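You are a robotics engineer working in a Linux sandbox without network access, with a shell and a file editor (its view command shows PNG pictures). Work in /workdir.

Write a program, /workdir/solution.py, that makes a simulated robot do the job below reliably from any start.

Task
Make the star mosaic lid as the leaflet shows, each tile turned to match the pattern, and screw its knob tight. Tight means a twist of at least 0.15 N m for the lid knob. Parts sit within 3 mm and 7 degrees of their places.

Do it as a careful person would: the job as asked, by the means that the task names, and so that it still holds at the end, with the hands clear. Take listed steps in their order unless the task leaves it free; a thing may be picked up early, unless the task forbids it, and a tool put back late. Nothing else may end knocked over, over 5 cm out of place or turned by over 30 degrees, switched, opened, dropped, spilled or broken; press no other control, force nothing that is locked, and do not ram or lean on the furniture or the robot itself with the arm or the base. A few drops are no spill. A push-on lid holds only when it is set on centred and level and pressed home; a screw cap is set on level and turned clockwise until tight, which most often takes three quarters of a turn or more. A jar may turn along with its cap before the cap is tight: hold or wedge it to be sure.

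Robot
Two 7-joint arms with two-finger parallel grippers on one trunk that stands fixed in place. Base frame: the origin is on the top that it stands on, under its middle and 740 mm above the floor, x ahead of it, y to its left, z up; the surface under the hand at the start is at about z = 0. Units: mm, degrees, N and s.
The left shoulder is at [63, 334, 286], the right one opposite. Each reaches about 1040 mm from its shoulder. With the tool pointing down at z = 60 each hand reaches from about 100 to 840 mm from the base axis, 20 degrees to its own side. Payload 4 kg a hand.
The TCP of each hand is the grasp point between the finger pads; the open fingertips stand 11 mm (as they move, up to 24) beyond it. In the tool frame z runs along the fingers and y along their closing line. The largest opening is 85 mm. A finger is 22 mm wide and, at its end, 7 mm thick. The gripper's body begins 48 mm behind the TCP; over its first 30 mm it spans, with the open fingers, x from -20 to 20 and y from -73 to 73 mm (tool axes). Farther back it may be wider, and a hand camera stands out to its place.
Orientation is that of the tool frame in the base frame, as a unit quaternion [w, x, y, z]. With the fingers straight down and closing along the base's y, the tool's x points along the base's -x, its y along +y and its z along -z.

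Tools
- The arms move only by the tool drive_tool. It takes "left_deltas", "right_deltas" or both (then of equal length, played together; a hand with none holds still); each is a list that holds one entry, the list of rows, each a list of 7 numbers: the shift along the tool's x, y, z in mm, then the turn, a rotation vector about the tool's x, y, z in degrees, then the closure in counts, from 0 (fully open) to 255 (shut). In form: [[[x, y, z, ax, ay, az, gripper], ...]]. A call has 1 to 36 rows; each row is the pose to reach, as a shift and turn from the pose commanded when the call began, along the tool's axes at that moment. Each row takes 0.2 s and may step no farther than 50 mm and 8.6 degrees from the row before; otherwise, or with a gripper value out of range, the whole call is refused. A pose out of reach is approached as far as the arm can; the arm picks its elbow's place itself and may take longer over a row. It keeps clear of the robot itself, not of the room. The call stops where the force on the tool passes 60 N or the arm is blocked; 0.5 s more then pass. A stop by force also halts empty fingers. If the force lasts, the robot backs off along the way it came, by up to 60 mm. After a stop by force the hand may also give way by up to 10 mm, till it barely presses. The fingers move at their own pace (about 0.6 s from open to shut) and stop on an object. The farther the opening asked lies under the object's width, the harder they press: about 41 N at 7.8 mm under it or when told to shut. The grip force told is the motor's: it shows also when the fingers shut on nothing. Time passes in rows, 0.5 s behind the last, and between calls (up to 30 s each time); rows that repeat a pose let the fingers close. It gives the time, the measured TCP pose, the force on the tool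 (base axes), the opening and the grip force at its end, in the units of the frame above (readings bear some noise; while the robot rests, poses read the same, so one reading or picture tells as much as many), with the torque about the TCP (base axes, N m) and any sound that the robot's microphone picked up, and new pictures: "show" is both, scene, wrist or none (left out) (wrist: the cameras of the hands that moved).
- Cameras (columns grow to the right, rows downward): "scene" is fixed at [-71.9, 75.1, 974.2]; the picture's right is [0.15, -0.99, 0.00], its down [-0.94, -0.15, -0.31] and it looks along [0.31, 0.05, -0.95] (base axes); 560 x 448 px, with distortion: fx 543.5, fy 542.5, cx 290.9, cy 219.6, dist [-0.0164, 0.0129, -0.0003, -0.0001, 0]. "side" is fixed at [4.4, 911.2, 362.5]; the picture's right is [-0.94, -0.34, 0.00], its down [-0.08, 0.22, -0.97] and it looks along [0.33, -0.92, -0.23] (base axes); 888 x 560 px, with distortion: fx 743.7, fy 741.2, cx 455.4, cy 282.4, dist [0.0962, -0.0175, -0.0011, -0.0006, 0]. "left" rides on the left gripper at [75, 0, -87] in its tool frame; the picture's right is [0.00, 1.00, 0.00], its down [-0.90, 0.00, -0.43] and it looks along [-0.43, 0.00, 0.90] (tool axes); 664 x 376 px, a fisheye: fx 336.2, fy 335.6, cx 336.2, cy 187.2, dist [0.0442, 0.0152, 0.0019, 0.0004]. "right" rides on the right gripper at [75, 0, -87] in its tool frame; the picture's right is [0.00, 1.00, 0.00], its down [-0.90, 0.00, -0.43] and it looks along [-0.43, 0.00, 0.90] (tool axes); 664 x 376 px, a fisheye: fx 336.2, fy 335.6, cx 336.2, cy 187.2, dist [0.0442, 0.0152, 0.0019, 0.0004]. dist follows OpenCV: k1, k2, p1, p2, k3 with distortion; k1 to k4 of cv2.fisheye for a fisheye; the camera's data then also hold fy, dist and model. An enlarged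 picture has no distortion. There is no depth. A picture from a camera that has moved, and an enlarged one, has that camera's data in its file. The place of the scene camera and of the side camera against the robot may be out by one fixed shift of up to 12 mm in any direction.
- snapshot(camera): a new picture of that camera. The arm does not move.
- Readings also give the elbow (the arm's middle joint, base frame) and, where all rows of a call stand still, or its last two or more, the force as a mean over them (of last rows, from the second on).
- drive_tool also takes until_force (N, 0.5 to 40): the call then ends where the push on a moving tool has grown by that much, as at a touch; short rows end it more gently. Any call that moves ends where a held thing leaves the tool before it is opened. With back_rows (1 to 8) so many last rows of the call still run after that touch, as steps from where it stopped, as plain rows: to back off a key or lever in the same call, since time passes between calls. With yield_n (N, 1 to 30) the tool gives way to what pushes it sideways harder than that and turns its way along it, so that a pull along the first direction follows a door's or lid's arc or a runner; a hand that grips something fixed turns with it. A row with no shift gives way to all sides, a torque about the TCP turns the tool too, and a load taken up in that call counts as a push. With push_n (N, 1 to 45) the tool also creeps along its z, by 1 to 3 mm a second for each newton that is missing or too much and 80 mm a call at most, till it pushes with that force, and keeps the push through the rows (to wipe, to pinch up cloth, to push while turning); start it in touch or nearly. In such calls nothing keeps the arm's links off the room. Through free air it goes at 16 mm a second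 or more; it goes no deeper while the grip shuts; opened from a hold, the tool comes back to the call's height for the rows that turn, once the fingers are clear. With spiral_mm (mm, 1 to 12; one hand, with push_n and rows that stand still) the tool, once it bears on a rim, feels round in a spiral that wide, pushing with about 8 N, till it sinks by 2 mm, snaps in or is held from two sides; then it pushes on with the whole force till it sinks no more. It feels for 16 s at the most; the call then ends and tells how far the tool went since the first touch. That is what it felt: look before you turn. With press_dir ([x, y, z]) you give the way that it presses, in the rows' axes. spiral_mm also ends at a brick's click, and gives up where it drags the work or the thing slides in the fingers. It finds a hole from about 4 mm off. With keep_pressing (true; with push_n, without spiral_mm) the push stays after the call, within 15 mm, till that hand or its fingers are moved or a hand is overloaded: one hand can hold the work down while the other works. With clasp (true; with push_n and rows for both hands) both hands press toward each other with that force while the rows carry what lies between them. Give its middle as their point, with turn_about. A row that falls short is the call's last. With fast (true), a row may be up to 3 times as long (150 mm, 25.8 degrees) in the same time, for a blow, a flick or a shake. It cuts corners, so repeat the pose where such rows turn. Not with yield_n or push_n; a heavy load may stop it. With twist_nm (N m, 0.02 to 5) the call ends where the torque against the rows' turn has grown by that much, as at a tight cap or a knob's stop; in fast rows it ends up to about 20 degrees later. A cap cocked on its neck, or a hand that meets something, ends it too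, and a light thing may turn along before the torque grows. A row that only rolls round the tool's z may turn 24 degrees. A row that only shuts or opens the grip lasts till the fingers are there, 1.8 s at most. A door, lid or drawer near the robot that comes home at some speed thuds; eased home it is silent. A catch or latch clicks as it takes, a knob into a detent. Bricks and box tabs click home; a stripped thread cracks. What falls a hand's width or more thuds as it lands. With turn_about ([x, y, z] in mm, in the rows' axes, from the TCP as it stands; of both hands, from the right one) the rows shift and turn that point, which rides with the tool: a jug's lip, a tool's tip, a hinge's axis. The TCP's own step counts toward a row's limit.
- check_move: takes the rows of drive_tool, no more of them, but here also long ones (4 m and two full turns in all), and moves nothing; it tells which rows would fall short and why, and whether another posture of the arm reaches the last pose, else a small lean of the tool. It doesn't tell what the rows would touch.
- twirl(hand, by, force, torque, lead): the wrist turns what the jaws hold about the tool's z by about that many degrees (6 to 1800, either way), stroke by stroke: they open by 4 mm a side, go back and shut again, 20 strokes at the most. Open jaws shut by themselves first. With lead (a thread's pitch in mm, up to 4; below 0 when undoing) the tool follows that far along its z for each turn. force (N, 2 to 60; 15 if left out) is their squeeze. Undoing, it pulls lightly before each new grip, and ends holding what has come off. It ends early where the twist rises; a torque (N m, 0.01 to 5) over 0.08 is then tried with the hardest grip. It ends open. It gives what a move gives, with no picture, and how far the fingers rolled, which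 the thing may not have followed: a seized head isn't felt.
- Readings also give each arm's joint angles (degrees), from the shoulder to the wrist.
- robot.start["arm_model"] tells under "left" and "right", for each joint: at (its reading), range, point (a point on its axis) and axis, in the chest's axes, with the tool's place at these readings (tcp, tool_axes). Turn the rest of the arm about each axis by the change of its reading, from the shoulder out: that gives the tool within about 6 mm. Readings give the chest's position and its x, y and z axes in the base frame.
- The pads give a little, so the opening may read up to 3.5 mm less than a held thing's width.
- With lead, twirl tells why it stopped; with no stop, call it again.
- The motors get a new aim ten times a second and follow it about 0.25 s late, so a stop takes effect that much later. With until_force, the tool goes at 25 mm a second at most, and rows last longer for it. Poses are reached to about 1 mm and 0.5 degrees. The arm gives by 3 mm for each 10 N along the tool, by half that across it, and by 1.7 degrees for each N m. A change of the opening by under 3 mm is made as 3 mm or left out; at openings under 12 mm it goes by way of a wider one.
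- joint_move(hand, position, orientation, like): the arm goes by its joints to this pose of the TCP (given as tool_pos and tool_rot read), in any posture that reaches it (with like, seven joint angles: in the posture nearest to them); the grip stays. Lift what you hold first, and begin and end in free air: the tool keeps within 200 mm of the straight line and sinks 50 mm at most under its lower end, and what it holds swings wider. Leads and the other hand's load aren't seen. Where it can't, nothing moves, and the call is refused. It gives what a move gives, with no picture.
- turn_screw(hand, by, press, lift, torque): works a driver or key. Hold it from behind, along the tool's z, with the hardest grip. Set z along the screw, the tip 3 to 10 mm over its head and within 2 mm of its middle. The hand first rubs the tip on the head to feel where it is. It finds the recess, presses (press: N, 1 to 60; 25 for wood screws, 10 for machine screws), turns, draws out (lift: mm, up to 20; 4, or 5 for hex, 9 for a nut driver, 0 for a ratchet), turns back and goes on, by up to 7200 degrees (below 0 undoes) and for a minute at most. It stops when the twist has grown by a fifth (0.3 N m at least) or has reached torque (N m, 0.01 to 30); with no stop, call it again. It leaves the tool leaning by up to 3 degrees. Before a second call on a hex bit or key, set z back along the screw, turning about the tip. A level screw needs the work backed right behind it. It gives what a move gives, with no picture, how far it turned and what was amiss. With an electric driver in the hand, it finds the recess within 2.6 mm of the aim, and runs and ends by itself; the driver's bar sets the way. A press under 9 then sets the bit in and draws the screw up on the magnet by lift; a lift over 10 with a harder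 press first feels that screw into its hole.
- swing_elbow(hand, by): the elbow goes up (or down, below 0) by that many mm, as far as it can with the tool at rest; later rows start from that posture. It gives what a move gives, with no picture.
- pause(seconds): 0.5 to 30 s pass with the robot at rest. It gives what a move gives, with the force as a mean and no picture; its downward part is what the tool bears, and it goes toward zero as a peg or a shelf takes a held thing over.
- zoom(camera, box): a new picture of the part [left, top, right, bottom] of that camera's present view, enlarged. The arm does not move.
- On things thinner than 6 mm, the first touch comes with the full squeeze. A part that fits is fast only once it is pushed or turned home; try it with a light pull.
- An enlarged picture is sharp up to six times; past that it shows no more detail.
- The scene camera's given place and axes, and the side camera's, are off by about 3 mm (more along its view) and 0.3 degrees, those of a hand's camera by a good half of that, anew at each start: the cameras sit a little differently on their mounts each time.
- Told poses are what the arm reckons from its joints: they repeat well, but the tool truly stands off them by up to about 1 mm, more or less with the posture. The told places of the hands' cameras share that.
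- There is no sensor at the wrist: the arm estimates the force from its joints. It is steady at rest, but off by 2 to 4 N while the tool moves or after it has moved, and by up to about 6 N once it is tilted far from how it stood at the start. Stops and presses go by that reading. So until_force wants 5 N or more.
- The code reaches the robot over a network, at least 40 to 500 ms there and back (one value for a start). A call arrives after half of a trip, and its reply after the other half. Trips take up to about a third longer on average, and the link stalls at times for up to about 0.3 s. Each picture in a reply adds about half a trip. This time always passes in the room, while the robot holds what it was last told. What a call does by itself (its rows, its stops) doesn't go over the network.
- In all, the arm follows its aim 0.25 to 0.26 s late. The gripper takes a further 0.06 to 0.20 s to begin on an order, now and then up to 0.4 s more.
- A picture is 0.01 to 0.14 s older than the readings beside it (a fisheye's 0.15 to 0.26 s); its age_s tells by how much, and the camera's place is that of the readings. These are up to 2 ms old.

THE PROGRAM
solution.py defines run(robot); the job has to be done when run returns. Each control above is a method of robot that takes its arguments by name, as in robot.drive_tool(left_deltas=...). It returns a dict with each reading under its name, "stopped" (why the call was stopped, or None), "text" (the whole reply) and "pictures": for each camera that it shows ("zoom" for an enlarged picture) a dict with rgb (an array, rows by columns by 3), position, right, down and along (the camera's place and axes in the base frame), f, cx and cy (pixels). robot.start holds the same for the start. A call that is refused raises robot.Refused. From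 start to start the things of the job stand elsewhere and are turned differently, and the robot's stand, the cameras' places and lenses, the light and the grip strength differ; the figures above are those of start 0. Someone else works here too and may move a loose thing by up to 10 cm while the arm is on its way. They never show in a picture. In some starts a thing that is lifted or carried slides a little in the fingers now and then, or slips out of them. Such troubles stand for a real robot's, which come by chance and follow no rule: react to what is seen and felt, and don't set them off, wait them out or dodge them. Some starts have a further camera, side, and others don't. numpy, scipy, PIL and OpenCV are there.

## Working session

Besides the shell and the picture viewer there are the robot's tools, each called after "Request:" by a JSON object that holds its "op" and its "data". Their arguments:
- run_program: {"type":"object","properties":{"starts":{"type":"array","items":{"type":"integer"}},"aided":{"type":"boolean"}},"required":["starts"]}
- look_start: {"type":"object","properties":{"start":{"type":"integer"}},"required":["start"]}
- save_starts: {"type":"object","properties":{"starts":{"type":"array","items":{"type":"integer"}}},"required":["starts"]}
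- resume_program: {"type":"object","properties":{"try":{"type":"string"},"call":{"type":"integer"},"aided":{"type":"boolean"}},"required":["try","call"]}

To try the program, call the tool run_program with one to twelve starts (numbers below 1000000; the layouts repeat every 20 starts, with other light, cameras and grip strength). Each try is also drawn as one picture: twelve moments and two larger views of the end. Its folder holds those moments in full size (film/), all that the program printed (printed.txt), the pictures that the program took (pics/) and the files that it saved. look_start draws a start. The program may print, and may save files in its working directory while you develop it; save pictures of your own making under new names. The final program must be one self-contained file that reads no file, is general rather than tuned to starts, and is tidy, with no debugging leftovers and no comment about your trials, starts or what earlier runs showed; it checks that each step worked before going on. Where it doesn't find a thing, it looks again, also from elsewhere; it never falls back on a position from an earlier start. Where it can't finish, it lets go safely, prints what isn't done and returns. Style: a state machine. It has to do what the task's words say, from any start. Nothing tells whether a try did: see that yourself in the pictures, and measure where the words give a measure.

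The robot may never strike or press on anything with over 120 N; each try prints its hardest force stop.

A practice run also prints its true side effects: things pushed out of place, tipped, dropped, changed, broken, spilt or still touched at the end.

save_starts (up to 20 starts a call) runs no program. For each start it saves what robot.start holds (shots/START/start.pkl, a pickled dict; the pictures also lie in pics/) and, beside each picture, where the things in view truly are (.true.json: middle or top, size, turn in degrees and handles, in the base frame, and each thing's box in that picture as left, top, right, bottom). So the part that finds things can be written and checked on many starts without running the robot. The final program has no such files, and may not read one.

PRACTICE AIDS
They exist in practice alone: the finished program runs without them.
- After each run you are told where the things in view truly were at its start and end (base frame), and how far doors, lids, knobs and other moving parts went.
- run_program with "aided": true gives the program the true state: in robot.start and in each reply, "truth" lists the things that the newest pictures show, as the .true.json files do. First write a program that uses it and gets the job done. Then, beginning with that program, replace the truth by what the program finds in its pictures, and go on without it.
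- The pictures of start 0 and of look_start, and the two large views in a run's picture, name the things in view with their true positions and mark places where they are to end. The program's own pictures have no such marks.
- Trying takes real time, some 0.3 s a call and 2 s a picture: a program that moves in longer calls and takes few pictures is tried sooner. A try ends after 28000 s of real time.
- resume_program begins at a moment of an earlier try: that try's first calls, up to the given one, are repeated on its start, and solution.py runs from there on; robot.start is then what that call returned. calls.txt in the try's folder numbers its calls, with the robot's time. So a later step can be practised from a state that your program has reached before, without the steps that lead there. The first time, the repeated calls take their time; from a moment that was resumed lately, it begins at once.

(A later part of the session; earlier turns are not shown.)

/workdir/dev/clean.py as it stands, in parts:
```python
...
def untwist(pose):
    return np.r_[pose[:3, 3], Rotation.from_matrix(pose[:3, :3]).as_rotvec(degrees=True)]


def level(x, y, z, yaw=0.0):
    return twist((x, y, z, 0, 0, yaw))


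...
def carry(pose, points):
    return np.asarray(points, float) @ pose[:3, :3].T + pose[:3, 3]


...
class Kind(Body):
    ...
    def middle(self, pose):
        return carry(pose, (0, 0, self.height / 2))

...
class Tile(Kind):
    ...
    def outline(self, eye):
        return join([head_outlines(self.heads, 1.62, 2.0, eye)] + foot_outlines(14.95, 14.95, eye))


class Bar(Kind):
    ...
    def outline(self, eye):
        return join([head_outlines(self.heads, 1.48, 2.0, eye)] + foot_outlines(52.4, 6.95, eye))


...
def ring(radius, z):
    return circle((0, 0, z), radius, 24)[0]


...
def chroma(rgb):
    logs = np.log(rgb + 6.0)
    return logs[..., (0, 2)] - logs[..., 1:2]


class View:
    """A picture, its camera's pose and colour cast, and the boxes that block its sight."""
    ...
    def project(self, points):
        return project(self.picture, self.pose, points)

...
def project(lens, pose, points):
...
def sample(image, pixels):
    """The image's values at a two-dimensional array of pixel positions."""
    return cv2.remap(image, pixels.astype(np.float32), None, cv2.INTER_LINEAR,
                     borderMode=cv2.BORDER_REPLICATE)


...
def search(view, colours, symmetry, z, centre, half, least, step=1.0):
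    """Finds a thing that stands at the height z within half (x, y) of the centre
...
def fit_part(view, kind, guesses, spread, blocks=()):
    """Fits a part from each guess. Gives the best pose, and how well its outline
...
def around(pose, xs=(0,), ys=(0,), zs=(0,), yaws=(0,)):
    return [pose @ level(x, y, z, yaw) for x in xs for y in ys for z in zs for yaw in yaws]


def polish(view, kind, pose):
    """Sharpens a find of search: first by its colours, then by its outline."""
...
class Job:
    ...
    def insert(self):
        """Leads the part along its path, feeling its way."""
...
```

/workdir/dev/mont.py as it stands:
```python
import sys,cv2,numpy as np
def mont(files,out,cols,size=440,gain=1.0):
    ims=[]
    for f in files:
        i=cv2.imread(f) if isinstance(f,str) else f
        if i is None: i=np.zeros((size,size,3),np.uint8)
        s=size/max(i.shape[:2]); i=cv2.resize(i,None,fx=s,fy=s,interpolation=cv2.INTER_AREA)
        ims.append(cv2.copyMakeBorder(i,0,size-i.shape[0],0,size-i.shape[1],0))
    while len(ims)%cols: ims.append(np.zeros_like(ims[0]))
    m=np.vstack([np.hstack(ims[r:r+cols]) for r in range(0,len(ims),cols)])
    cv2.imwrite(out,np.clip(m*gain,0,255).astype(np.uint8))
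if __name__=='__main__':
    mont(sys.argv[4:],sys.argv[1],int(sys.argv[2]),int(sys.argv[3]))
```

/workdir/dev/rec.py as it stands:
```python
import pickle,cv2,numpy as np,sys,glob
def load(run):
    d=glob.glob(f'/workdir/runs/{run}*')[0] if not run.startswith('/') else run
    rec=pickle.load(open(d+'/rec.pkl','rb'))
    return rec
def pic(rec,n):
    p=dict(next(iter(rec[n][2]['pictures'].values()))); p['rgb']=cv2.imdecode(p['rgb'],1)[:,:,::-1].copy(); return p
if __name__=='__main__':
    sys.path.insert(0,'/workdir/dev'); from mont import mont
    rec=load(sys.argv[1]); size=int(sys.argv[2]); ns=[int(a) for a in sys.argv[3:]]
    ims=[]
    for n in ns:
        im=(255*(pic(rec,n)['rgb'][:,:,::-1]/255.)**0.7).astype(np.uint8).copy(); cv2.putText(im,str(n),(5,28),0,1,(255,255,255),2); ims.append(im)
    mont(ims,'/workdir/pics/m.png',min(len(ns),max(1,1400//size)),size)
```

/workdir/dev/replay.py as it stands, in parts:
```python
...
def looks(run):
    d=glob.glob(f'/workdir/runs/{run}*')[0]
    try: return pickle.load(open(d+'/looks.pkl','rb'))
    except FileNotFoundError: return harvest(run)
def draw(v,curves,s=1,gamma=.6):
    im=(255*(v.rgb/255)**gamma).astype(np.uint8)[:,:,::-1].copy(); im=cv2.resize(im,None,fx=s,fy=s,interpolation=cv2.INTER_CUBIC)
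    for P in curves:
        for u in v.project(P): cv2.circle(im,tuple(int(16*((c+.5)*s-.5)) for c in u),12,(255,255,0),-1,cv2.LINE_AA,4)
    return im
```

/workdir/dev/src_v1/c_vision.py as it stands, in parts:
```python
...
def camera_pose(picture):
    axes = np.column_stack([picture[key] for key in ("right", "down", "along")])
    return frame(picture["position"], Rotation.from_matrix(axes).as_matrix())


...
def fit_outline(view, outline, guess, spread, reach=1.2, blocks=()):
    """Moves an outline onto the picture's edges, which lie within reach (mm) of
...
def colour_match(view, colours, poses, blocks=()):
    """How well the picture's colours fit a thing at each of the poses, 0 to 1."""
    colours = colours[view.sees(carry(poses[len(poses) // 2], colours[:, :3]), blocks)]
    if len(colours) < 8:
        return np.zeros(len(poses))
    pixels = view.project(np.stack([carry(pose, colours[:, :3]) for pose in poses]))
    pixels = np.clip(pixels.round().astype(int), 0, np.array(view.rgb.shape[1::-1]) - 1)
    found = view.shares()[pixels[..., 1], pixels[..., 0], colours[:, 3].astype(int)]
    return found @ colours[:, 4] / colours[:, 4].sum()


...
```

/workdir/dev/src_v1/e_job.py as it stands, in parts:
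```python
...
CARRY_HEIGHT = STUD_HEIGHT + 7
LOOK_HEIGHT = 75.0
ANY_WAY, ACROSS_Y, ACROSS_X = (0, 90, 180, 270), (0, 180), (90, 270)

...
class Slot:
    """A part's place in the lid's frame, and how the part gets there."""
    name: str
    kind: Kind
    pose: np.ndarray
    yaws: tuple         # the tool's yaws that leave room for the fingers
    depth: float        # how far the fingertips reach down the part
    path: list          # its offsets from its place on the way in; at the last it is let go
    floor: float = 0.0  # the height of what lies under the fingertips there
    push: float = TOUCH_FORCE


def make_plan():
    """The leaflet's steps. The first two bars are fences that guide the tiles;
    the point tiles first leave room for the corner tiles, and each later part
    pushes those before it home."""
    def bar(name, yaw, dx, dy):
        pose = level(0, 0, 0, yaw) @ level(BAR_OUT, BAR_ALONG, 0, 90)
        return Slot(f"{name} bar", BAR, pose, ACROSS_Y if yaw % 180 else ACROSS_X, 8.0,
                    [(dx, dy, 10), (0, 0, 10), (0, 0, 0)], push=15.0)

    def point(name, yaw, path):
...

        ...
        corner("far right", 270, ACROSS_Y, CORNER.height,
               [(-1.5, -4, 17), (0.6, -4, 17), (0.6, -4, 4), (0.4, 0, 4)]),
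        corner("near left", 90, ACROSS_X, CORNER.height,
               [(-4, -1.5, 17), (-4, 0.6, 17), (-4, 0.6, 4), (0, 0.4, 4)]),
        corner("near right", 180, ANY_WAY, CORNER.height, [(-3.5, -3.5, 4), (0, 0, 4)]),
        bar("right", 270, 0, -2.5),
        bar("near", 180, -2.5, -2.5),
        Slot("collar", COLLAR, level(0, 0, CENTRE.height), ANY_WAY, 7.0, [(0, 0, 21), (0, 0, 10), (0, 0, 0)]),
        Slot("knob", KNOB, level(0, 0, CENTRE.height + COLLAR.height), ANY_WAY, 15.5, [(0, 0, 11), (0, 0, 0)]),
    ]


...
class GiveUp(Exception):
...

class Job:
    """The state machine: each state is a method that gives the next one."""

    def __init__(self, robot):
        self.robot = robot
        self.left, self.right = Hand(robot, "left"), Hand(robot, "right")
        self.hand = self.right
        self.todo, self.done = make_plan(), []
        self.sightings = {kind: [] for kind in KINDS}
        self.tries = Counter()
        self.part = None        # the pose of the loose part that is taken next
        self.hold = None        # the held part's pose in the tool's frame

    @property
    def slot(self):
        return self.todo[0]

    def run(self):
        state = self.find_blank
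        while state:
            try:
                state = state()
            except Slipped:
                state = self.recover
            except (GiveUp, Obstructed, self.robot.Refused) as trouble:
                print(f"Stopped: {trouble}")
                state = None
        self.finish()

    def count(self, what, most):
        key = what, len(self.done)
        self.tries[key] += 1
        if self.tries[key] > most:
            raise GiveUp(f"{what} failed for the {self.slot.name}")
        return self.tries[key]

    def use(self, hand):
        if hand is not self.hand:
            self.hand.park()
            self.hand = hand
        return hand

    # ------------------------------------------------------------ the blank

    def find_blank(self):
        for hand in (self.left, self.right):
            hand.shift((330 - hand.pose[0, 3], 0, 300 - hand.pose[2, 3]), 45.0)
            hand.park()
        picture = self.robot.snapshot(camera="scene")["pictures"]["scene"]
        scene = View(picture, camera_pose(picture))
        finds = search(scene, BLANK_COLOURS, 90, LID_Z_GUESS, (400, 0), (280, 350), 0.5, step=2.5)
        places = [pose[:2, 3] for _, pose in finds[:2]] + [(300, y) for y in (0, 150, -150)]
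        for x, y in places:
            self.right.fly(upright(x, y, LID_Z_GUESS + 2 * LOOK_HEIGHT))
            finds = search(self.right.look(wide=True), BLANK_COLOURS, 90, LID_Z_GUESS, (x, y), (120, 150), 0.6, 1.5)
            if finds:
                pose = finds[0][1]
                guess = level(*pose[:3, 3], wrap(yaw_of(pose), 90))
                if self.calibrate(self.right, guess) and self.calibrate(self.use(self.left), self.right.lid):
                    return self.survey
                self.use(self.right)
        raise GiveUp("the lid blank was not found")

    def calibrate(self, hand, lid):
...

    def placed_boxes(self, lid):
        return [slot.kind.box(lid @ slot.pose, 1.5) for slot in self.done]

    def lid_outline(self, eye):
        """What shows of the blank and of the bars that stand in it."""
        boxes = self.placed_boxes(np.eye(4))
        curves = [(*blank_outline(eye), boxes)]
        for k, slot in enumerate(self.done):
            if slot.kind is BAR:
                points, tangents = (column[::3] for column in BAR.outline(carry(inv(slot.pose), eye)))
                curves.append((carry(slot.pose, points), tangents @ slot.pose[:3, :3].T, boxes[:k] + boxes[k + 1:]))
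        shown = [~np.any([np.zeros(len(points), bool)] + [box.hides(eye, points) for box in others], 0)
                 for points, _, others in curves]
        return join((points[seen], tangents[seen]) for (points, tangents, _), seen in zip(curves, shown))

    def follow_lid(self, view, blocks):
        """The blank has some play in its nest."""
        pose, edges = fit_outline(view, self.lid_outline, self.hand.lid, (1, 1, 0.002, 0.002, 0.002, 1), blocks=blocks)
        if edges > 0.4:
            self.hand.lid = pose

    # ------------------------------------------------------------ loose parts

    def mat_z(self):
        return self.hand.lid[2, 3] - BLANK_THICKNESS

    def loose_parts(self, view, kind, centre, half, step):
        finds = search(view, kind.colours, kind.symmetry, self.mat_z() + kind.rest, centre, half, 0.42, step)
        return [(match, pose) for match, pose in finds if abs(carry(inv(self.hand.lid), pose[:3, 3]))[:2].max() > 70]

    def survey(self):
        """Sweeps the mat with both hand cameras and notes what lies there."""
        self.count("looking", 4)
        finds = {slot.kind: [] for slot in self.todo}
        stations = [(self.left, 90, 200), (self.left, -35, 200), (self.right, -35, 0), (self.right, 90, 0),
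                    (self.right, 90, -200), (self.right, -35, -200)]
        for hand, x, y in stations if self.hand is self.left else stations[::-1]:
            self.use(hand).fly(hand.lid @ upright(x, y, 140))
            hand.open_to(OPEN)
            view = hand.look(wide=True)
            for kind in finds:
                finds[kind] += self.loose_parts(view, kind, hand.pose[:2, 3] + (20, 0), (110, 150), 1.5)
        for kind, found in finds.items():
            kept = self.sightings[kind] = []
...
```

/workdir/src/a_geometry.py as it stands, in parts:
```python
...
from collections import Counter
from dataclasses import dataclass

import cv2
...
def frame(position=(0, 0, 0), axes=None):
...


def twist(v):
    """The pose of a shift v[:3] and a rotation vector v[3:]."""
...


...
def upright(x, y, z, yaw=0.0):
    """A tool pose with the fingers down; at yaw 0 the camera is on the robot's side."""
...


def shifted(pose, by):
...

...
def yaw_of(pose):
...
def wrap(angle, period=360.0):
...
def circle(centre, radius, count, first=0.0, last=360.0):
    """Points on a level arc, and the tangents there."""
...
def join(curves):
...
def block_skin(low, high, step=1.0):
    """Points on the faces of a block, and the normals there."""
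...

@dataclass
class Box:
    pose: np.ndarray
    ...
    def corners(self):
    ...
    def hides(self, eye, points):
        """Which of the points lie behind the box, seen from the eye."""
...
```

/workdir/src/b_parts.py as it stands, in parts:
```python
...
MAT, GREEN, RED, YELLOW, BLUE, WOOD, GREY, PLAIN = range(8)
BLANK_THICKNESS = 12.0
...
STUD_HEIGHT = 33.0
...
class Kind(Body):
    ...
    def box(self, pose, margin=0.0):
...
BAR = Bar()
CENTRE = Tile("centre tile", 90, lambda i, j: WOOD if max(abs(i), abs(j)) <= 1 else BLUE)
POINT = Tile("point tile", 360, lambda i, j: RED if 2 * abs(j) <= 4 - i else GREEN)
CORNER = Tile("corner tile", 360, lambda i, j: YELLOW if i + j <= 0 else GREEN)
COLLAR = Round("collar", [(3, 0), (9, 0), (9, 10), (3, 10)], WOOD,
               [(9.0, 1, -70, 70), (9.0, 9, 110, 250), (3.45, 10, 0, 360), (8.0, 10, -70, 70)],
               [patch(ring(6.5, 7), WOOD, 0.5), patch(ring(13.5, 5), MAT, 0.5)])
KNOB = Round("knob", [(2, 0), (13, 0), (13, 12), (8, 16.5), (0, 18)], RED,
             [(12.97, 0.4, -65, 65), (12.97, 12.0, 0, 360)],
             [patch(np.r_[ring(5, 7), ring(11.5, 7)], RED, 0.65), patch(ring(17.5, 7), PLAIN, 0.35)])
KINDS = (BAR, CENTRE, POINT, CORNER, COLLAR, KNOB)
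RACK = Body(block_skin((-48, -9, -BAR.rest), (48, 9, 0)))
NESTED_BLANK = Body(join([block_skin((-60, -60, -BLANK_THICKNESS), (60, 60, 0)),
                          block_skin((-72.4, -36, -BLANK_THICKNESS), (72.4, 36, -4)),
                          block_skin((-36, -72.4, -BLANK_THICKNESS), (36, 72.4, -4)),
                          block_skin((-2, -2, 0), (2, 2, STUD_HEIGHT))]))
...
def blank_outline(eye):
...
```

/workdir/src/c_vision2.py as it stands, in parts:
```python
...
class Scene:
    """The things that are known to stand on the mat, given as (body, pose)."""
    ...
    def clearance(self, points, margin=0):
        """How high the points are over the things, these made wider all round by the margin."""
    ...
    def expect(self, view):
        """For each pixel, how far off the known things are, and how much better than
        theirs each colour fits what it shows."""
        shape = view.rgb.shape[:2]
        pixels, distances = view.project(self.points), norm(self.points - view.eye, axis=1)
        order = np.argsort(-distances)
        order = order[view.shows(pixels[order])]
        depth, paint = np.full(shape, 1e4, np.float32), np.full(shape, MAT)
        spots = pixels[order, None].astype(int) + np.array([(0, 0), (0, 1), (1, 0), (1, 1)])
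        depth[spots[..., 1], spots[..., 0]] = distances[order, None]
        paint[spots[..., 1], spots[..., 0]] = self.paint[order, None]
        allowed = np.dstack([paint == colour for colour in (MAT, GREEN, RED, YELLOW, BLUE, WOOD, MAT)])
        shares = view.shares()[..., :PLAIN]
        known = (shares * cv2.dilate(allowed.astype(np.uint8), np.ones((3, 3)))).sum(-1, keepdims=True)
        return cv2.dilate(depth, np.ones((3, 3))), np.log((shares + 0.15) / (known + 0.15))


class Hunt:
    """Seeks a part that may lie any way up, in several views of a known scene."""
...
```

View /workdir/pics/m.png

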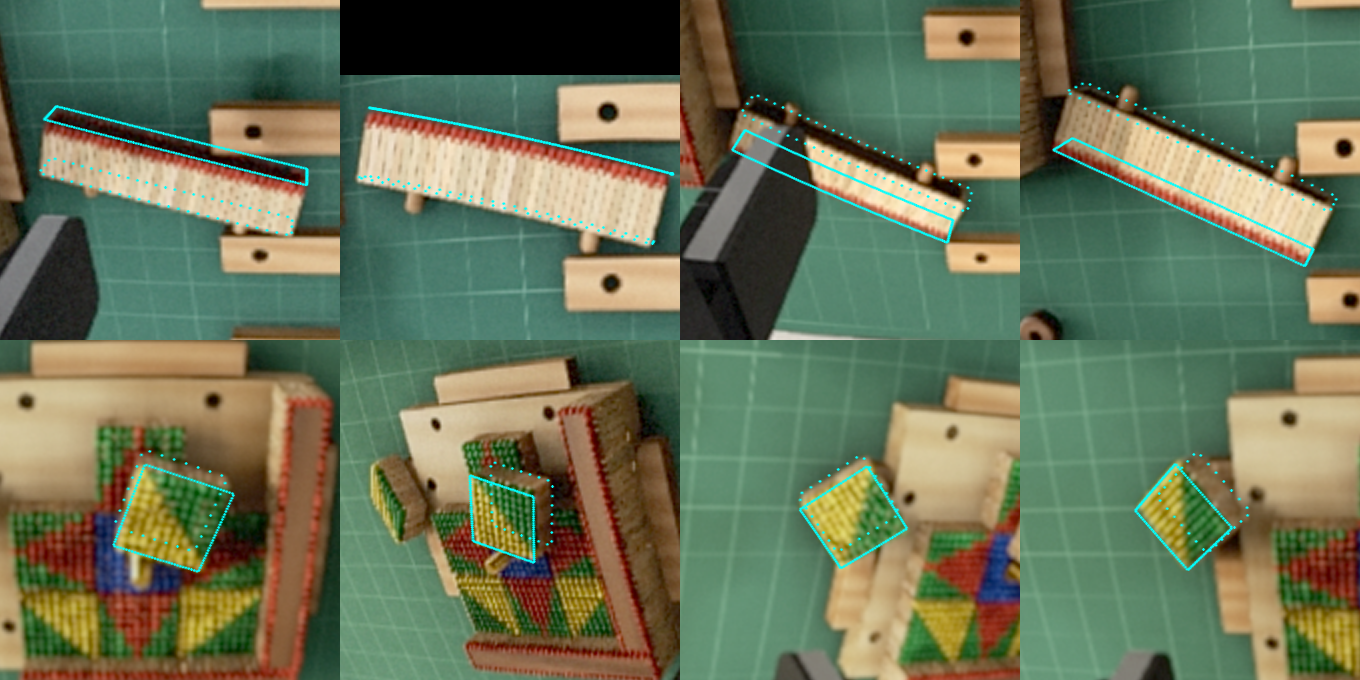

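```bash
cd /workdir && cat > dev/k4.py <<'E'
import sys; sys.path.insert(0,'dev')
from replay import *
from rec import pic
from mont import mont
import clean as m
np.set_printoptions(precision=2,suppress=True)
ims=[]
for run in ('014_start15','014_start13','010'):
  rec=load(run)
  for l in looks(run):
    if l['k']!=13 or l['state'] not in('SEEK','BRING','CHECK'): continue
    v=m.View(pic(rec,l['n']),l['cam'],l['cast']); kind=m.COLLAR
    if l['state']=='SEEK':
        f=m.search(v,kind.colours,0,l['lid'][2,3]-12,l['pose'][:2,3],(45,45),0.42)
        if not f: continue
        q,e,c=m.polish(v,kind,f[0][1])
    else:
        g=l['pose']@l['hold'] if l['state']=='BRING' else l['lid']@m.level(0,0,14)
        q,e,c=m.fit_part(v,kind,m.around(g,(-1,0,1),(-1,0,1)),(2,2,2,.1,.1,1))
    print(run,l['n'],l['state'],m.untwist(m.inv(l['lid'])@q)[:3],round(e,2),round(c,2),m.chroma(m.sample(v.rgb,v.project(m.carry(q,m.ring(6,10)))[None]))[0].mean(0)-v.cast)
    P=m.carry(q,kind.outline(m.carry(m.inv(q),v.eye))[0]); r=int(v.picture['f']/np.linalg.norm(v.eye-q[:3,3])*3*16)
    im=draw(v,[P],3,0.5); x,y=(v.project(kind.middle(q))*3).astype(int); ims.append(cv2.copyMakeBorder(im,600,600,600,600,0)[y+600-r:y+600+r,x+600-r:x+600+r])
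mont(ims,'pics/m.png',5,280)
E
python3 dev/k4.py
```

```text
014_start15 455 SEEK [134.59  36.26 -13.35] 0.82 0.81 [ 0.33 -0.3 ]
014_start15 462 SEEK [  0.08 245.1  -11.42] 0.21 0.93 [ 0.39 -0.56]
014_start15 493 SEEK [134.3   36.47 -13.2 ] 0.85 0.81 [ 0.32 -0.3 ]
014_start15 500 BRING [ 0.11 -0.12 39.41] 0.87 0.6 [ 0.24 -0.19]
014_start15 511 CHECK [-0.56 -0.31 13.04] 0.8 0.71 [ 0.29 -0.32]
014_start13 404 SEEK [134.45  33.62 -13.29] 0.91 0.91 [ 0.42 -0.44]
014_start13 413 BRING [ 0.36 -0.21 39.34] 0.91 0.48 [ 0.3  -0.15]
014_start13 423 CHECK [ 0.29  0.59 13.95] 0.68 0.74 [ 0.44 -0.54]
010 420 SEEK [135.42  34.71 -12.58] 0.9 0.9 [ 0.38 -0.38]
010 427 BRING [ 0.52  0.21 39.9 ] 0.9 0.54 [ 0.19 -0.18]
010 437 CHECK [-0.11  0.66 13.73] 0.75 0.74 [ 0.41 -0.59]
```

View /workdir/pics/m.png

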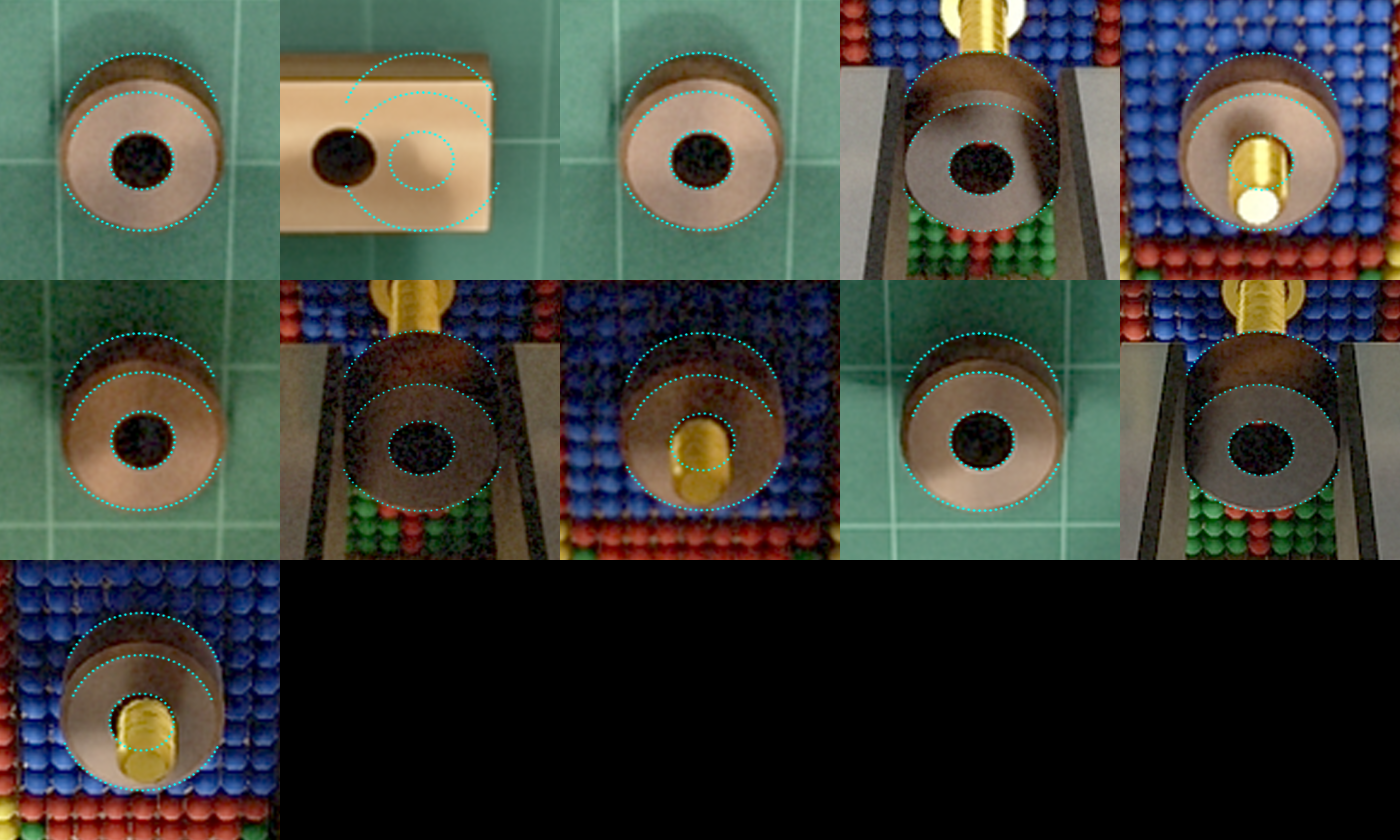

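```bash
cd /workdir && python3 - <<'E'
s=open('src/b_parts.py').read()
s=s.replace("[(9.0, 1, -70, 70), (9.0, 9, 110, 250),","[(8.93, 1, -70, 70), (8.93, 9, 110, 250),")
s=s.replace("[(12.97, 0.4, -65, 65), (12.97, 12.0, 0, 360)]","[(13.04, 0.4, -65, 65), (13.04, 12.0, 0, 360)]")
open('src/b_parts.py','w').write(s)

s=open('src/c_vision.py').read()
s=s.replace("""    found = view.shares()[pixels[..., 1], pixels[..., 0], colours[:, 3].astype(int)]
    return found @ colours[:, 4] / colours[:, 4].sum()
""","""    found = sum(view.shares()[pixels[..., 1], pixels[..., 0], c] for c in (colours[:, 3].astype(int), GREY))
    return np.minimum(found, 1) @ colours[:, 4] / colours[:, 4].sum()
""")
s=s.replace('''"""How well the picture's colours fit a thing at each of the poses, 0 to 1."""''','''"""How well the picture's colours fit a thing at each of the poses, 0 to 1.
    Grey, as of a highlight or a deep shadow, fits any colour."""''')
open('src/c_vision.py','w').write(s)

s=open('src/c_vision2.py').read()
s=s.replace("""        allowed = np.dstack([paint == colour for colour in (MAT, GREEN, RED, YELLOW, BLUE, WOOD, MAT)])
        shares = view.shares()[..., :PLAIN]
        known = (shares * cv2.dilate(allowed.astype(np.uint8), np.ones((3, 3)))).sum(-1, keepdims=True)
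        return cv2.dilate(depth, np.ones((3, 3))), np.log((shares + 0.15) / (known + 0.15))
""","""        allowed = cv2.dilate(np.uint8(paint[..., None] == np.arange(GREY)), np.ones((3, 3)))
        shares, doubt = view.shares()[..., :GREY], view.shares()[..., GREY, None] + 0.15
        known = (shares * allowed).sum(-1, keepdims=True)
        return cv2.dilate(depth, np.ones((3, 3))), np.log((shares + doubt) / (known + doubt))
""")
open('src/c_vision2.py','w').write(s)
E
cat > src/d_hand.py <<'E'
# ---------------------------------------------------------------- the hands

OPEN = 85.0
SHOULDER = (60.0, 330.0)
FLYING_Z = 175.0
ZOOM_BOX = [170, 10, 500, 340]
TOUCH_FORCE = 9.0


class Slipped(Exception):
    """The held part has left the fingers."""


class Obstructed(Exception):
    """A move that was meant to be free was stopped."""


def tip_length(width):
    """How far the fingertips stand beyond the TCP at this opening."""
    return np.interp(width, (0, 25, 32.5, 38.4, 45.1, 58.5, 72.5, 85.1),
                     (23.9, 23.8, 23.3, 22.6, 21.6, 19.1, 15.4, 10.7))


def finger_boxes(pose, width):
    return [Box(pose, (-11.5, near, -14), (11.5, near + 7.5, tip_length(width)))
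            for near in (width / 2, -width / 2 - 7.5)]


def gripper_skin(width, opening):
    """Points on the fingers as they shut from the opening to the width, and on
    their links, the gripper's body, the camera and the wrist."""
    near, far, links = width / 2 + 1.5, opening / 2 + 7.5, opening / 2 + 32
    blocks = [((-11, near, -14), (11, far, tip_length(width)), 2.5), ((-11, -far, -14), (11, -near, tip_length(width)), 2.5),
              ((-18, -links, -48), (18, links, -10), 8), ((-40, -60, -110), (40, 60, -48), 15),
              ((40, -25, -115), (100, 25, -70), 10), ((-48, -48, -280), (48, 48, -110), 30)]
    return np.concatenate([block_skin(*block)[0] for block in blocks])


class Hand:
    """One arm with its gripper and its camera."""

    def __init__(self, robot, side):
        self.robot, self.side = robot, side
        self.sign = 1 if side == "left" else -1
        self.lid = None         # the lid's pose as this arm reckons it
        self.closure = 0
        self.holds = None       # the width of what the fingers hold
        self.hold = None        # and its pose in the tool's frame
        self.pose = np.eye(4)
        self.note(robot.start)
        self.mount = inv(self.pose) @ camera_pose(robot.start["pictures"][side])
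        self.cast = np.zeros(2)

    def note(self, reply):
        before = self.pose[:3, 3]
        w, x, y, z = reply[f"{self.side}_tool_rot"]
        self.pose = frame(reply[f"{self.side}_tool_pos"], Rotation.from_quat((x, y, z, w)).as_matrix())
        self.width = reply[f"{self.side}_gripper_width"]
        self.wrist = reply[f"{self.side}_joint angles"][6]
        if self.holds and self.width < self.holds - 5:
            self.holds = None
            back = before - self.pose[:3, 3]
            raise Slipped((self.pose @ self.hold)[:3, 3] + back * 55 / max(norm(back), 55))
        return reply

    def drive(self, way, step=45.0, rests=0, **options):
        """Shifts and turns the tool along its own axes, by step mm a row at most,
        and stays for some more rows. Gives why it was stopped, or None."""
        count = min(int(max(norm(way[:3]) / step, norm(way[3:]) / 8.4)) + 1, 36 - rests)
        rows = [[*map(float, np.multiply(way, min(k / count, 1))), self.closure]
                for k in range(1, count + rests + 1)]
        return self.note(self.robot.drive_tool(**{f"{self.side}_deltas": [rows]}, **options))["stopped"]

    def way_to(self, target):
        return untwist(inv(self.pose) @ target)

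    def shift(self, by, step=15.0, **options):
        return self.drive(self.way_to(shifted(self.pose, by)), step, **options)

    def from_shoulder(self, pose):
        """The level way from the shoulder to the wrist, as if this were the left arm."""
        return carry(pose, (0, 0, -280))[:2] * (1, self.sign) - SHOULDER

    def posture(self, pose):
        """Rough joint angles at this pose, with the elbow up and a little outward."""
        ahead, outward = self.from_shoulder(pose)
        bearing = np.degrees(np.arctan2(-outward, ahead))
        return [bearing - 20, 32, -30, 105, 22, 48, wrap(160 - self.sign * yaw_of(pose) - bearing)]

    def ease(self, pose):
        """How far a low pose of the tool lies within the arm's reach."""
        distance = norm(self.from_shoulder(pose))
        return min(distance - 225, 712 - distance)

    def turn_between(self, start, wrist, target):
        """The turn about the vertical from one pose to another that the wrist
        has room for, and about where the wrist then stands."""
        turns = wrap(yaw_of(target) - yaw_of(start)) + np.array([0, -360, 360])
        wrists = wrist - 0.85 * (self.sign * turns + self.posture(target)[0] - self.posture(start)[0])
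        best = np.argmin(np.maximum(abs(wrists), 155))
        return turns[best], wrists[best]

    def is_near(self, target, distance, angle):
        way = self.way_to(target)
        return norm(way[:3]) < distance and norm(way[3:]) < angle

    def move(self, target, step=45.0):
        """Goes straight to the target through free air, or else by way of fly."""
        turn, _ = self.turn_between(self.pose, self.wrist, target)
        halfway = frame((self.pose[:3, 3] + target[:3, 3]) / 2, (level(0, 0, 0, turn / 2) @ self.pose)[:3, :3])
        for pose in (halfway, target) if abs(turn) > 150 else (target,):
            stopped = self.drive(self.way_to(pose), step)
            if stopped:
                raise Obstructed(stopped)
        if not self.is_near(target, 5, 3):
            self.fly(target)

    def rise(self, z, step=15.0):
        if self.pose[2, 3] < z - 1:
            self.shift((0, 0, z - self.pose[2, 3]), step)

    def swing(self, target):
        """Goes to the target by the joints, into a fresh posture. Tells whether the arm found a way."""
        x, y, z, w = Rotation.from_matrix(target[:3, :3]).as_quat().tolist()
        try:
            self.note(self.robot.joint_move(hand=self.side, position=target[:3, 3].tolist(), orientation=[w, x, y, z],
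                                            like=np.clip(self.posture(target), -170, 170).tolist()))
        except self.robot.Refused:
            return False
        return self.is_near(target, 10, 5)

    def fly(self, target, height=FLYING_Z):
        """Swings high over the target, if need be by way of open space, and goes down to it."""
        self.rise(height, 45.0)
        over = shifted(target, (0, 0, max(0, height - target[2, 3])))
        open_space = upright(420, (self.pose[1, 3] + target[1, 3]) / 2, 260, yaw_of(target))
        if self.swing(over) or (self.swing(open_space) and self.swing(over)):
            if not self.is_near(target, 3, 2):
                self.drive(self.way_to(target), 30.0)
        if not self.is_near(target, 5, 3):
            raise Obstructed(f"the {self.side} hand does not get to its aim")

    def go(self, target):
        (self.move if self.is_near(target, 90, 50) else self.fly)(target)

    def align(self, target, tolerance=0.35, tries=4):
        """Works off the small error that a move leaves."""
        for _ in range(tries):
            way = self.way_to(target)
            if max(norm(way[:2]), abs(way[2]) / 1.7, norm(way[3:5]) / 2, abs(way[5])) < tolerance:
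                break
            self.drive(0.8 * way, 2.0, rests=1)

    def feel(self, by, step=1.0, force=TOUCH_FORCE):
        """Shifts the tool slowly until it is there or meets something."""
        return self.shift(by, step, until_force=force)

    def open_to(self, width):
        self.holds = None
        closure = int(np.clip(round(255 * (1 - width / OPEN)), 0, 255))
        if closure != self.closure or abs(self.width - width) > 3:
            self.closure = closure
            self.drive(np.zeros(6), rests=1)

    def take(self, pick, part, width, approach):
        """Comes along the tool's z to the pick and grips the part there.
        Tells whether the fingers hold a thing of that width."""
        self.go(pick @ level(0, 0, -approach))
        if self.feel(pick[:3, 3] - self.pose[:3, 3], 3.0):
            return False
        self.align(pick, 0.45, 2)
        self.open_to(0)
        if -3.5 < self.width - width < 1.5:
            self.holds, self.hold = width, shifted(inv(pick) @ part, self.way_to(pick)[:3] * (1, 0, 1))
        return bool(self.holds)

    def let_go(self, room, back=0.0):
        """Opens the fingers by some room, and draws them back along the tool's z."""
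        self.open_to(self.width + room)
        if back:
            self.drive(np.array([0, 0, -back, 0, 0, 0]), 15.0)

    def blocks(self):
        half = self.width / 2
        return [*finger_boxes(self.pose, self.width),
                Box(self.pose, (-20, half, -48), (20, 75, -10)),
                Box(self.pose, (-20, -75, -48), (20, -half, -10)),
                Box(self.pose, (-38, -75, -80), (38, 75, -48))]

    def look(self, wide=False):
        self.note(self.robot.pause(seconds=0.6))
        if wide:
            picture = self.robot.snapshot(camera=self.side)["pictures"][self.side]
        else:
            picture = self.robot.zoom(camera=self.side, box=ZOOM_BOX)["pictures"]["zoom"]
        return View(picture, self.pose @ self.mount, self.cast, self.blocks())

    def park(self, height=FLYING_Z):
        self.fly(upright(400, self.sign * 520, 290, self.sign * 90), height)


E
cat > src/d_rescue.py <<'E'
# ---------------------------------------------------------------- grips on fallen parts

LEANS = np.arange(-30, 51, 5)       # the tool's tilts that keep it off the mat; above 0 the camera goes up
BAR_END = 49.0                      # where on a bar the fingers clear its peg


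def lean(angle):
    return twist((0, 0, 0, 0, angle, 0))


def uprightness(kind, pose):
    return abs(pose[2, 2]) if kind is COLLAR else pose[2, 2]


def best_lean(kind, hold):
    """The tool's tilt at which the held part is best set down, and how near to
    upright the part then is. A bar is laid flat."""
    poses = [upright(0, 0, 0) @ lean(angle) @ hold for angle in LEANS]
    merits = [-abs(pose[2, 0]) if kind is BAR else uprightness(kind, pose) for pose in poses]
    best = np.argmax(merits)
    return LEANS[best], merits[best]


def is_held_upright(hold):
    """Whether a bar that is held so can be put in its place."""
    return hold[2, 2] < -0.96 and abs(hold[0, 3]) < 20


def is_held_by_end(hold):
    """Whether a bar that is held so can be handed over."""
    return abs(hold[1, 2]) > 0.96 and abs(hold[0, 0]) > 0.96 and hold[0, 3] < 6 - BAR_END


def squeeze(kind, hold):
    """The width that the fingers meet on a part that lies so between them, and
    the smaller of the two areas that they press on."""
    x, y, z = carry(hold, kind.skin).T
    near = (abs(x) < 13.5) & (z < tip_length(kind.width))
    if not near.any():
        return 0.0, 0
    padded = y[near & (abs(x) < 11)]
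    return np.ptp(y[near]), min((padded > y[near].max() - 0.7).sum(), (padded < y[near].min() + 0.7).sum())


def grip_frames(kind, part):
    """Ways to point the tool at the middle of a part, from about above."""
    if kind is BAR:
        lines = [(0, 1, 0), (0, -1, 0), (0, 0, 1), (0, 0, -1)]
    else:
        lines = circle((0, 0, 0), 1, 4 if kind.symmetry else 24, -45, 315)[0]
    for line in lines:
        y = part[:3, :3] @ line
        other = part[:3, 0 if kind is BAR else 2]
        z = min((other, -other, np.cross(y, other), np.cross(other, y)), key=lambda axis: axis[2])
        for angle in (0, -15, 15, -30, 30):
            pose = frame(kind.middle(part), np.column_stack([np.cross(y, z), y, z])) @ lean(angle)
            if pose[2, 2] < -0.75:
                yield pose


def plan_rescue(kind, part, scene):
    """The grips that are free on a part that lies any way up, the most useful
    first, as (tool pose, width, opening)."""
    options, skins = [], {}
    for centred in grip_frames(kind, part):
        offsets = (0, -16, 16, BAR_END) if kind is BAR else (0, -6, 6, -12, 12) if kind.symmetry else (0, -5, 5)
        for along, depth in product(offsets, np.arange(-14, 9, 1.5)):
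            pick = centred @ level(along, 0, depth - tip_length(kind.width))
            hold = inv(pick) @ part
            width, area = squeeze(kind, hold)
            width = round(width)
            if area < 25 or width > max(kind.width, kind.height) + 1:
                continue
            if kind is BAR:
                use = 3 * is_held_upright(hold) + 2 * is_held_by_end(hold) - abs(hold[2, 0])
            else:
                use = 1.5 * best_lean(kind, hold)[1] - abs(along) / 40
            for room, margin, safety in ((14, 3, 0.8), (12, 1, 0.4), (7, 0, 0)):
                if (width, room) not in skins:
                    skins[width, room] = gripper_skin(width, width + room)
                way = np.r_[skins[width, room], skins[width, room] - (0, 0, 15)]
                if scene.clearance(carry(pick, way), margin).min() > 1.2:
                    merit = use + safety + min(area, 160) / 130 - pick[2, 2] * 1.5
                    options.append((merit, pick, width, width + room))
                    break
    return [option[1:] for option in sorted(options, key=lambda option: -option[0])]


E
python3 - <<'E'
s=open('/workdir/src/e_job.py').read()
a=s.index('class Job:'); b=s.index('    # ------------------------------------------------------------ the blank')
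c=s.index('    def placed_boxes')
head='''class Job:
    """The state machine: each state is a method that gives the next one."""

    def __init__(self, robot):
        self.robot = robot
        self.left, self.right = Hand(robot, "left"), Hand(robot, "right")
        self.hand = self.right
        self.todo, self.done = make_plan(), []
        self.sightings = {kind: [] for kind in KINDS}
        self.racks = None
        self.tries = Counter()
        self.part = None    # the pose of the loose part that is taken next
        self.spot = None    # where a lost part is looked for
        self.trouble = ""

    @property
    def slot(self):
        return self.todo[0]

    @property
    def other(self):
        return self.left if self.hand is self.right else self.right

    def run(self):
        state = self.find_blank
        while state:
            try:
                state = state()
            except Slipped as slip:
                self.spot, state = slip.args[0], self.recover
            except (Obstructed, self.robot.Refused) as trouble:
                self.trouble, state = f" ({trouble})", self.back_off
            except GiveUp as reason:
                print(f"Stopped: {reason}{self.trouble}")
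                state = None
        self.finish()

    def count(self, what, most):
        key = what, self.slot.name if self.todo else "lid"
        self.tries[key] += 1
        if self.tries[key] > most:
            raise GiveUp("{} failed for the {}".format(*key))
        return self.tries[key]

    def use(self, hand):
        if hand is not self.hand:
            self.hand.park(260 if hand.holds else FLYING_Z)
            self.hand = hand
        return hand

    def hand_for(self, point):
        """The hand on the point's side, unless that is too close to its shoulder."""
        near, far = sorted((self.left, self.right), key=lambda hand: -hand.sign * point[1] - 150 * (hand is self.hand))
        return near if near.ease(upright(*point)) > min(20, far.ease(upright(*point))) else far

'''
blank=s[b:c].replace("""    def find_blank(self):
""","""    def find_blank(self):
        self.count("finding the blank", 3)
        self.hand = self.right
""").replace('''        raise GiveUp("the lid blank was not found")''','''        return self.find_blank''')
rest='''    def lid_outline(self, eye):
        """What shows of the blank and of the bars that stand in it."""
        boxes = self.placed_boxes(np.eye(4))
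        curves = [(*blank_outline(eye), boxes)]
        for slot in self.done:
            if slot.kind is BAR:
                points, tangents = (column[::3] for column in BAR.outline(carry(inv(slot.pose), eye)))
                curves.append((carry(slot.pose, points), tangents @ slot.pose[:3, :3].T,
                               self.placed_boxes(np.eye(4), slot)))
        shown = [~np.any([np.zeros(len(points), bool)] + [box.hides(eye, points) for box in others], 0)
                 for points, _, others in curves]
        return join((points[seen], tangents[seen]) for (points, tangents, _), seen in zip(curves, shown))

    def follow_lid(self, view, blocks):
        """The blank has some play in its nest."""
        pose, edges = fit_outline(view, self.lid_outline, self.hand.lid, (1, 1, 0.002, 0.002, 0.002, 1), blocks=blocks)
        if edges > 0.4:
            self.hand.lid = pose

    def placed_boxes(self, lid, but=None):
        return [slot.kind.box(lid @ slot.pose, 1.5 if but is None else 0) for slot in self.done if slot is not but]

    def mat_z(self):
        return self.hand.lid[2, 3] - BLANK_THICKNESS

    def scene(self, but=None):
        """All that is known to stand on the mat, apart from the part in work and loose ones of the kind named."""
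        lid = self.hand.lid
        things = [(NESTED_BLANK, lid), *((RACK, pose) for pose in self.racks),
                  *((slot.kind, lid @ slot.pose @ slot.off) for slot in self.done)]
        for kind in KINDS:
            if kind is not but:
                others = sum(slot.kind is kind for slot in self.todo[1:])
                things += [(kind, pose) for pose in self.sightings[kind][:others]]
        return Scene(things, self.mat_z())

    # ------------------------------------------------------------ loose parts

    def is_on_lid(self, pose):
        return abs(carry(inv(self.hand.lid), pose[:3, 3]))[:2].max() < 70

    def survey(self):
        """Sweeps the mat with both hand cameras and notes what lies there. If
        the next part is not found upright, it is sought lying any way up."""
        round_ = self.count("looking", 7)
        stations = [(self.left, 90, 200), (self.left, -35, 200), (self.right, -35, 0), (self.right, 90, 0),
                    (self.right, 90, -200), (self.right, -35, -200)]
        finds, views = {slot.kind: [] for slot in self.todo}, []
        for hand, x, y in stations if self.hand is self.left else stations[::-1]:
            self.use(hand).fly(hand.lid @ upright(x, y, 140))
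            hand.open_to(OPEN)
            views.append(hand.look(wide=True))
            for kind in finds:
                finds[kind] += search(views[-1], kind.colours, kind.symmetry, self.mat_z() + kind.rest,
                                      hand.pose[:2, 3] + (20, 0), (110, 150), 0.42, 1.5)
        for kind, found in finds.items():
            kept = self.sightings[kind] = []
            for _, pose in sorted(found, key=lambda find: -find[0]):
                if not self.is_on_lid(pose) and all(kind.box(other).distance(pose[:3, 3]) > 10 for other in kept):
                    kept.append(pose)
            del kept[sum(slot.kind is kind for slot in self.todo):]
        if self.racks is None:
            self.racks = list(self.sightings[BAR])
        kind = self.slot.kind
        if self.sightings[kind] and round_ % 3:
            return self.seek
        scene, hunts = self.scene(but=kind), []
        for y in (-200, 0, 200):
            centre = carry(self.hand.lid, (30, y, 0))[:2]
            near = sorted(views, key=lambda view: norm(view.eye[:2] - centre))[:4]
            hunts.append(Hunt(kind, scene, near).best(centre, (150, 120)))
        pose, score = max(hunts, key=lambda hunt: hunt[1])
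        self.spot = kind.middle(pose)
        self.forget(self.spot)
        return self.locate if score > 0.2 else self.survey

    def forget(self, point):
        kind = self.slot.kind
        self.sightings[kind] = [pose for pose in self.sightings[kind] if kind.box(pose).distance(point) > 8]

    def choose_grip(self, part, scene=None):
        """The tool's pose on an upright part that suits both its places, or
        None if the scene leaves no room for the fingers."""
        hand, slot, kind = self.hand, self.slot, self.slot.kind
        reach = kind.height - slot.depth + tip_length(kind.width)
        gripper = gripper_skin(kind.width, kind.width + 16)
        options = []
        for yaw, turn in product(slot.yaws, range(0, 360, kind.symmetry or 15)):
            grip = upright(0, 0, reach, yaw - yaw_of(slot.pose))
            turned = part @ level(0, 0, 0, turn)
            pick = turned @ grip
            at_pick = hand.posture(pick)[6]
            swing, at_lid = hand.turn_between(pick, at_pick, hand.lid @ slot.pose @ grip)
            camera = carry(pick, (100, 0, 0))
            cost = (10 * max(abs(at_pick), abs(at_lid), 110) + abs(swing)
                    + 50 * max(abs(carry(inv(hand.lid), camera)[0]) - 185, 0)
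                    + 100 * max(130 - norm(camera - self.other.pose[:3, 3]), 0))
            if scene is None or scene.clearance(carry(pick, gripper), 1).min() > 0.5:
                options.append((cost, pick, turned))
        return min(options, key=lambda option: option[0])[1:] if options else None

    def seek(self):
        """Takes a close look where a part of the next kind was seen."""
        kind = self.slot.kind
        if not self.sightings[kind]:
            return self.survey
        self.count("seeking", 25)
        sighting = self.sightings[kind].pop(0)
        hand = self.hand if self.other.holds else self.use(self.hand_for(sighting[:3, 3]))
        pick, _ = self.choose_grip(sighting)
        above = frame(sighting[:3, 3] + (0, 0, LOOK_HEIGHT + BLANK_THICKNESS), pick[:3, :3])
        hand.fly(above, 300) if self.other.holds else hand.go(above)
        hand.open_to(kind.width + 16)
        view = hand.look()
        finds = search(view, kind.colours, kind.symmetry, sighting[2, 3], sighting[:2, 3], (45, 45), 0.42)
        finds = [pose for _, pose in finds if not self.is_on_lid(pose)]
        for pose in sorted(finds, key=lambda pose: norm(pose[:3, 3] - sighting[:3, 3]))[:2]:
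            pose, edges, colours = polish(view, kind, pose)
            if edges > 0.55 and colours > 0.75 and abs(pose[2, 3] - sighting[2, 3]) < 3:
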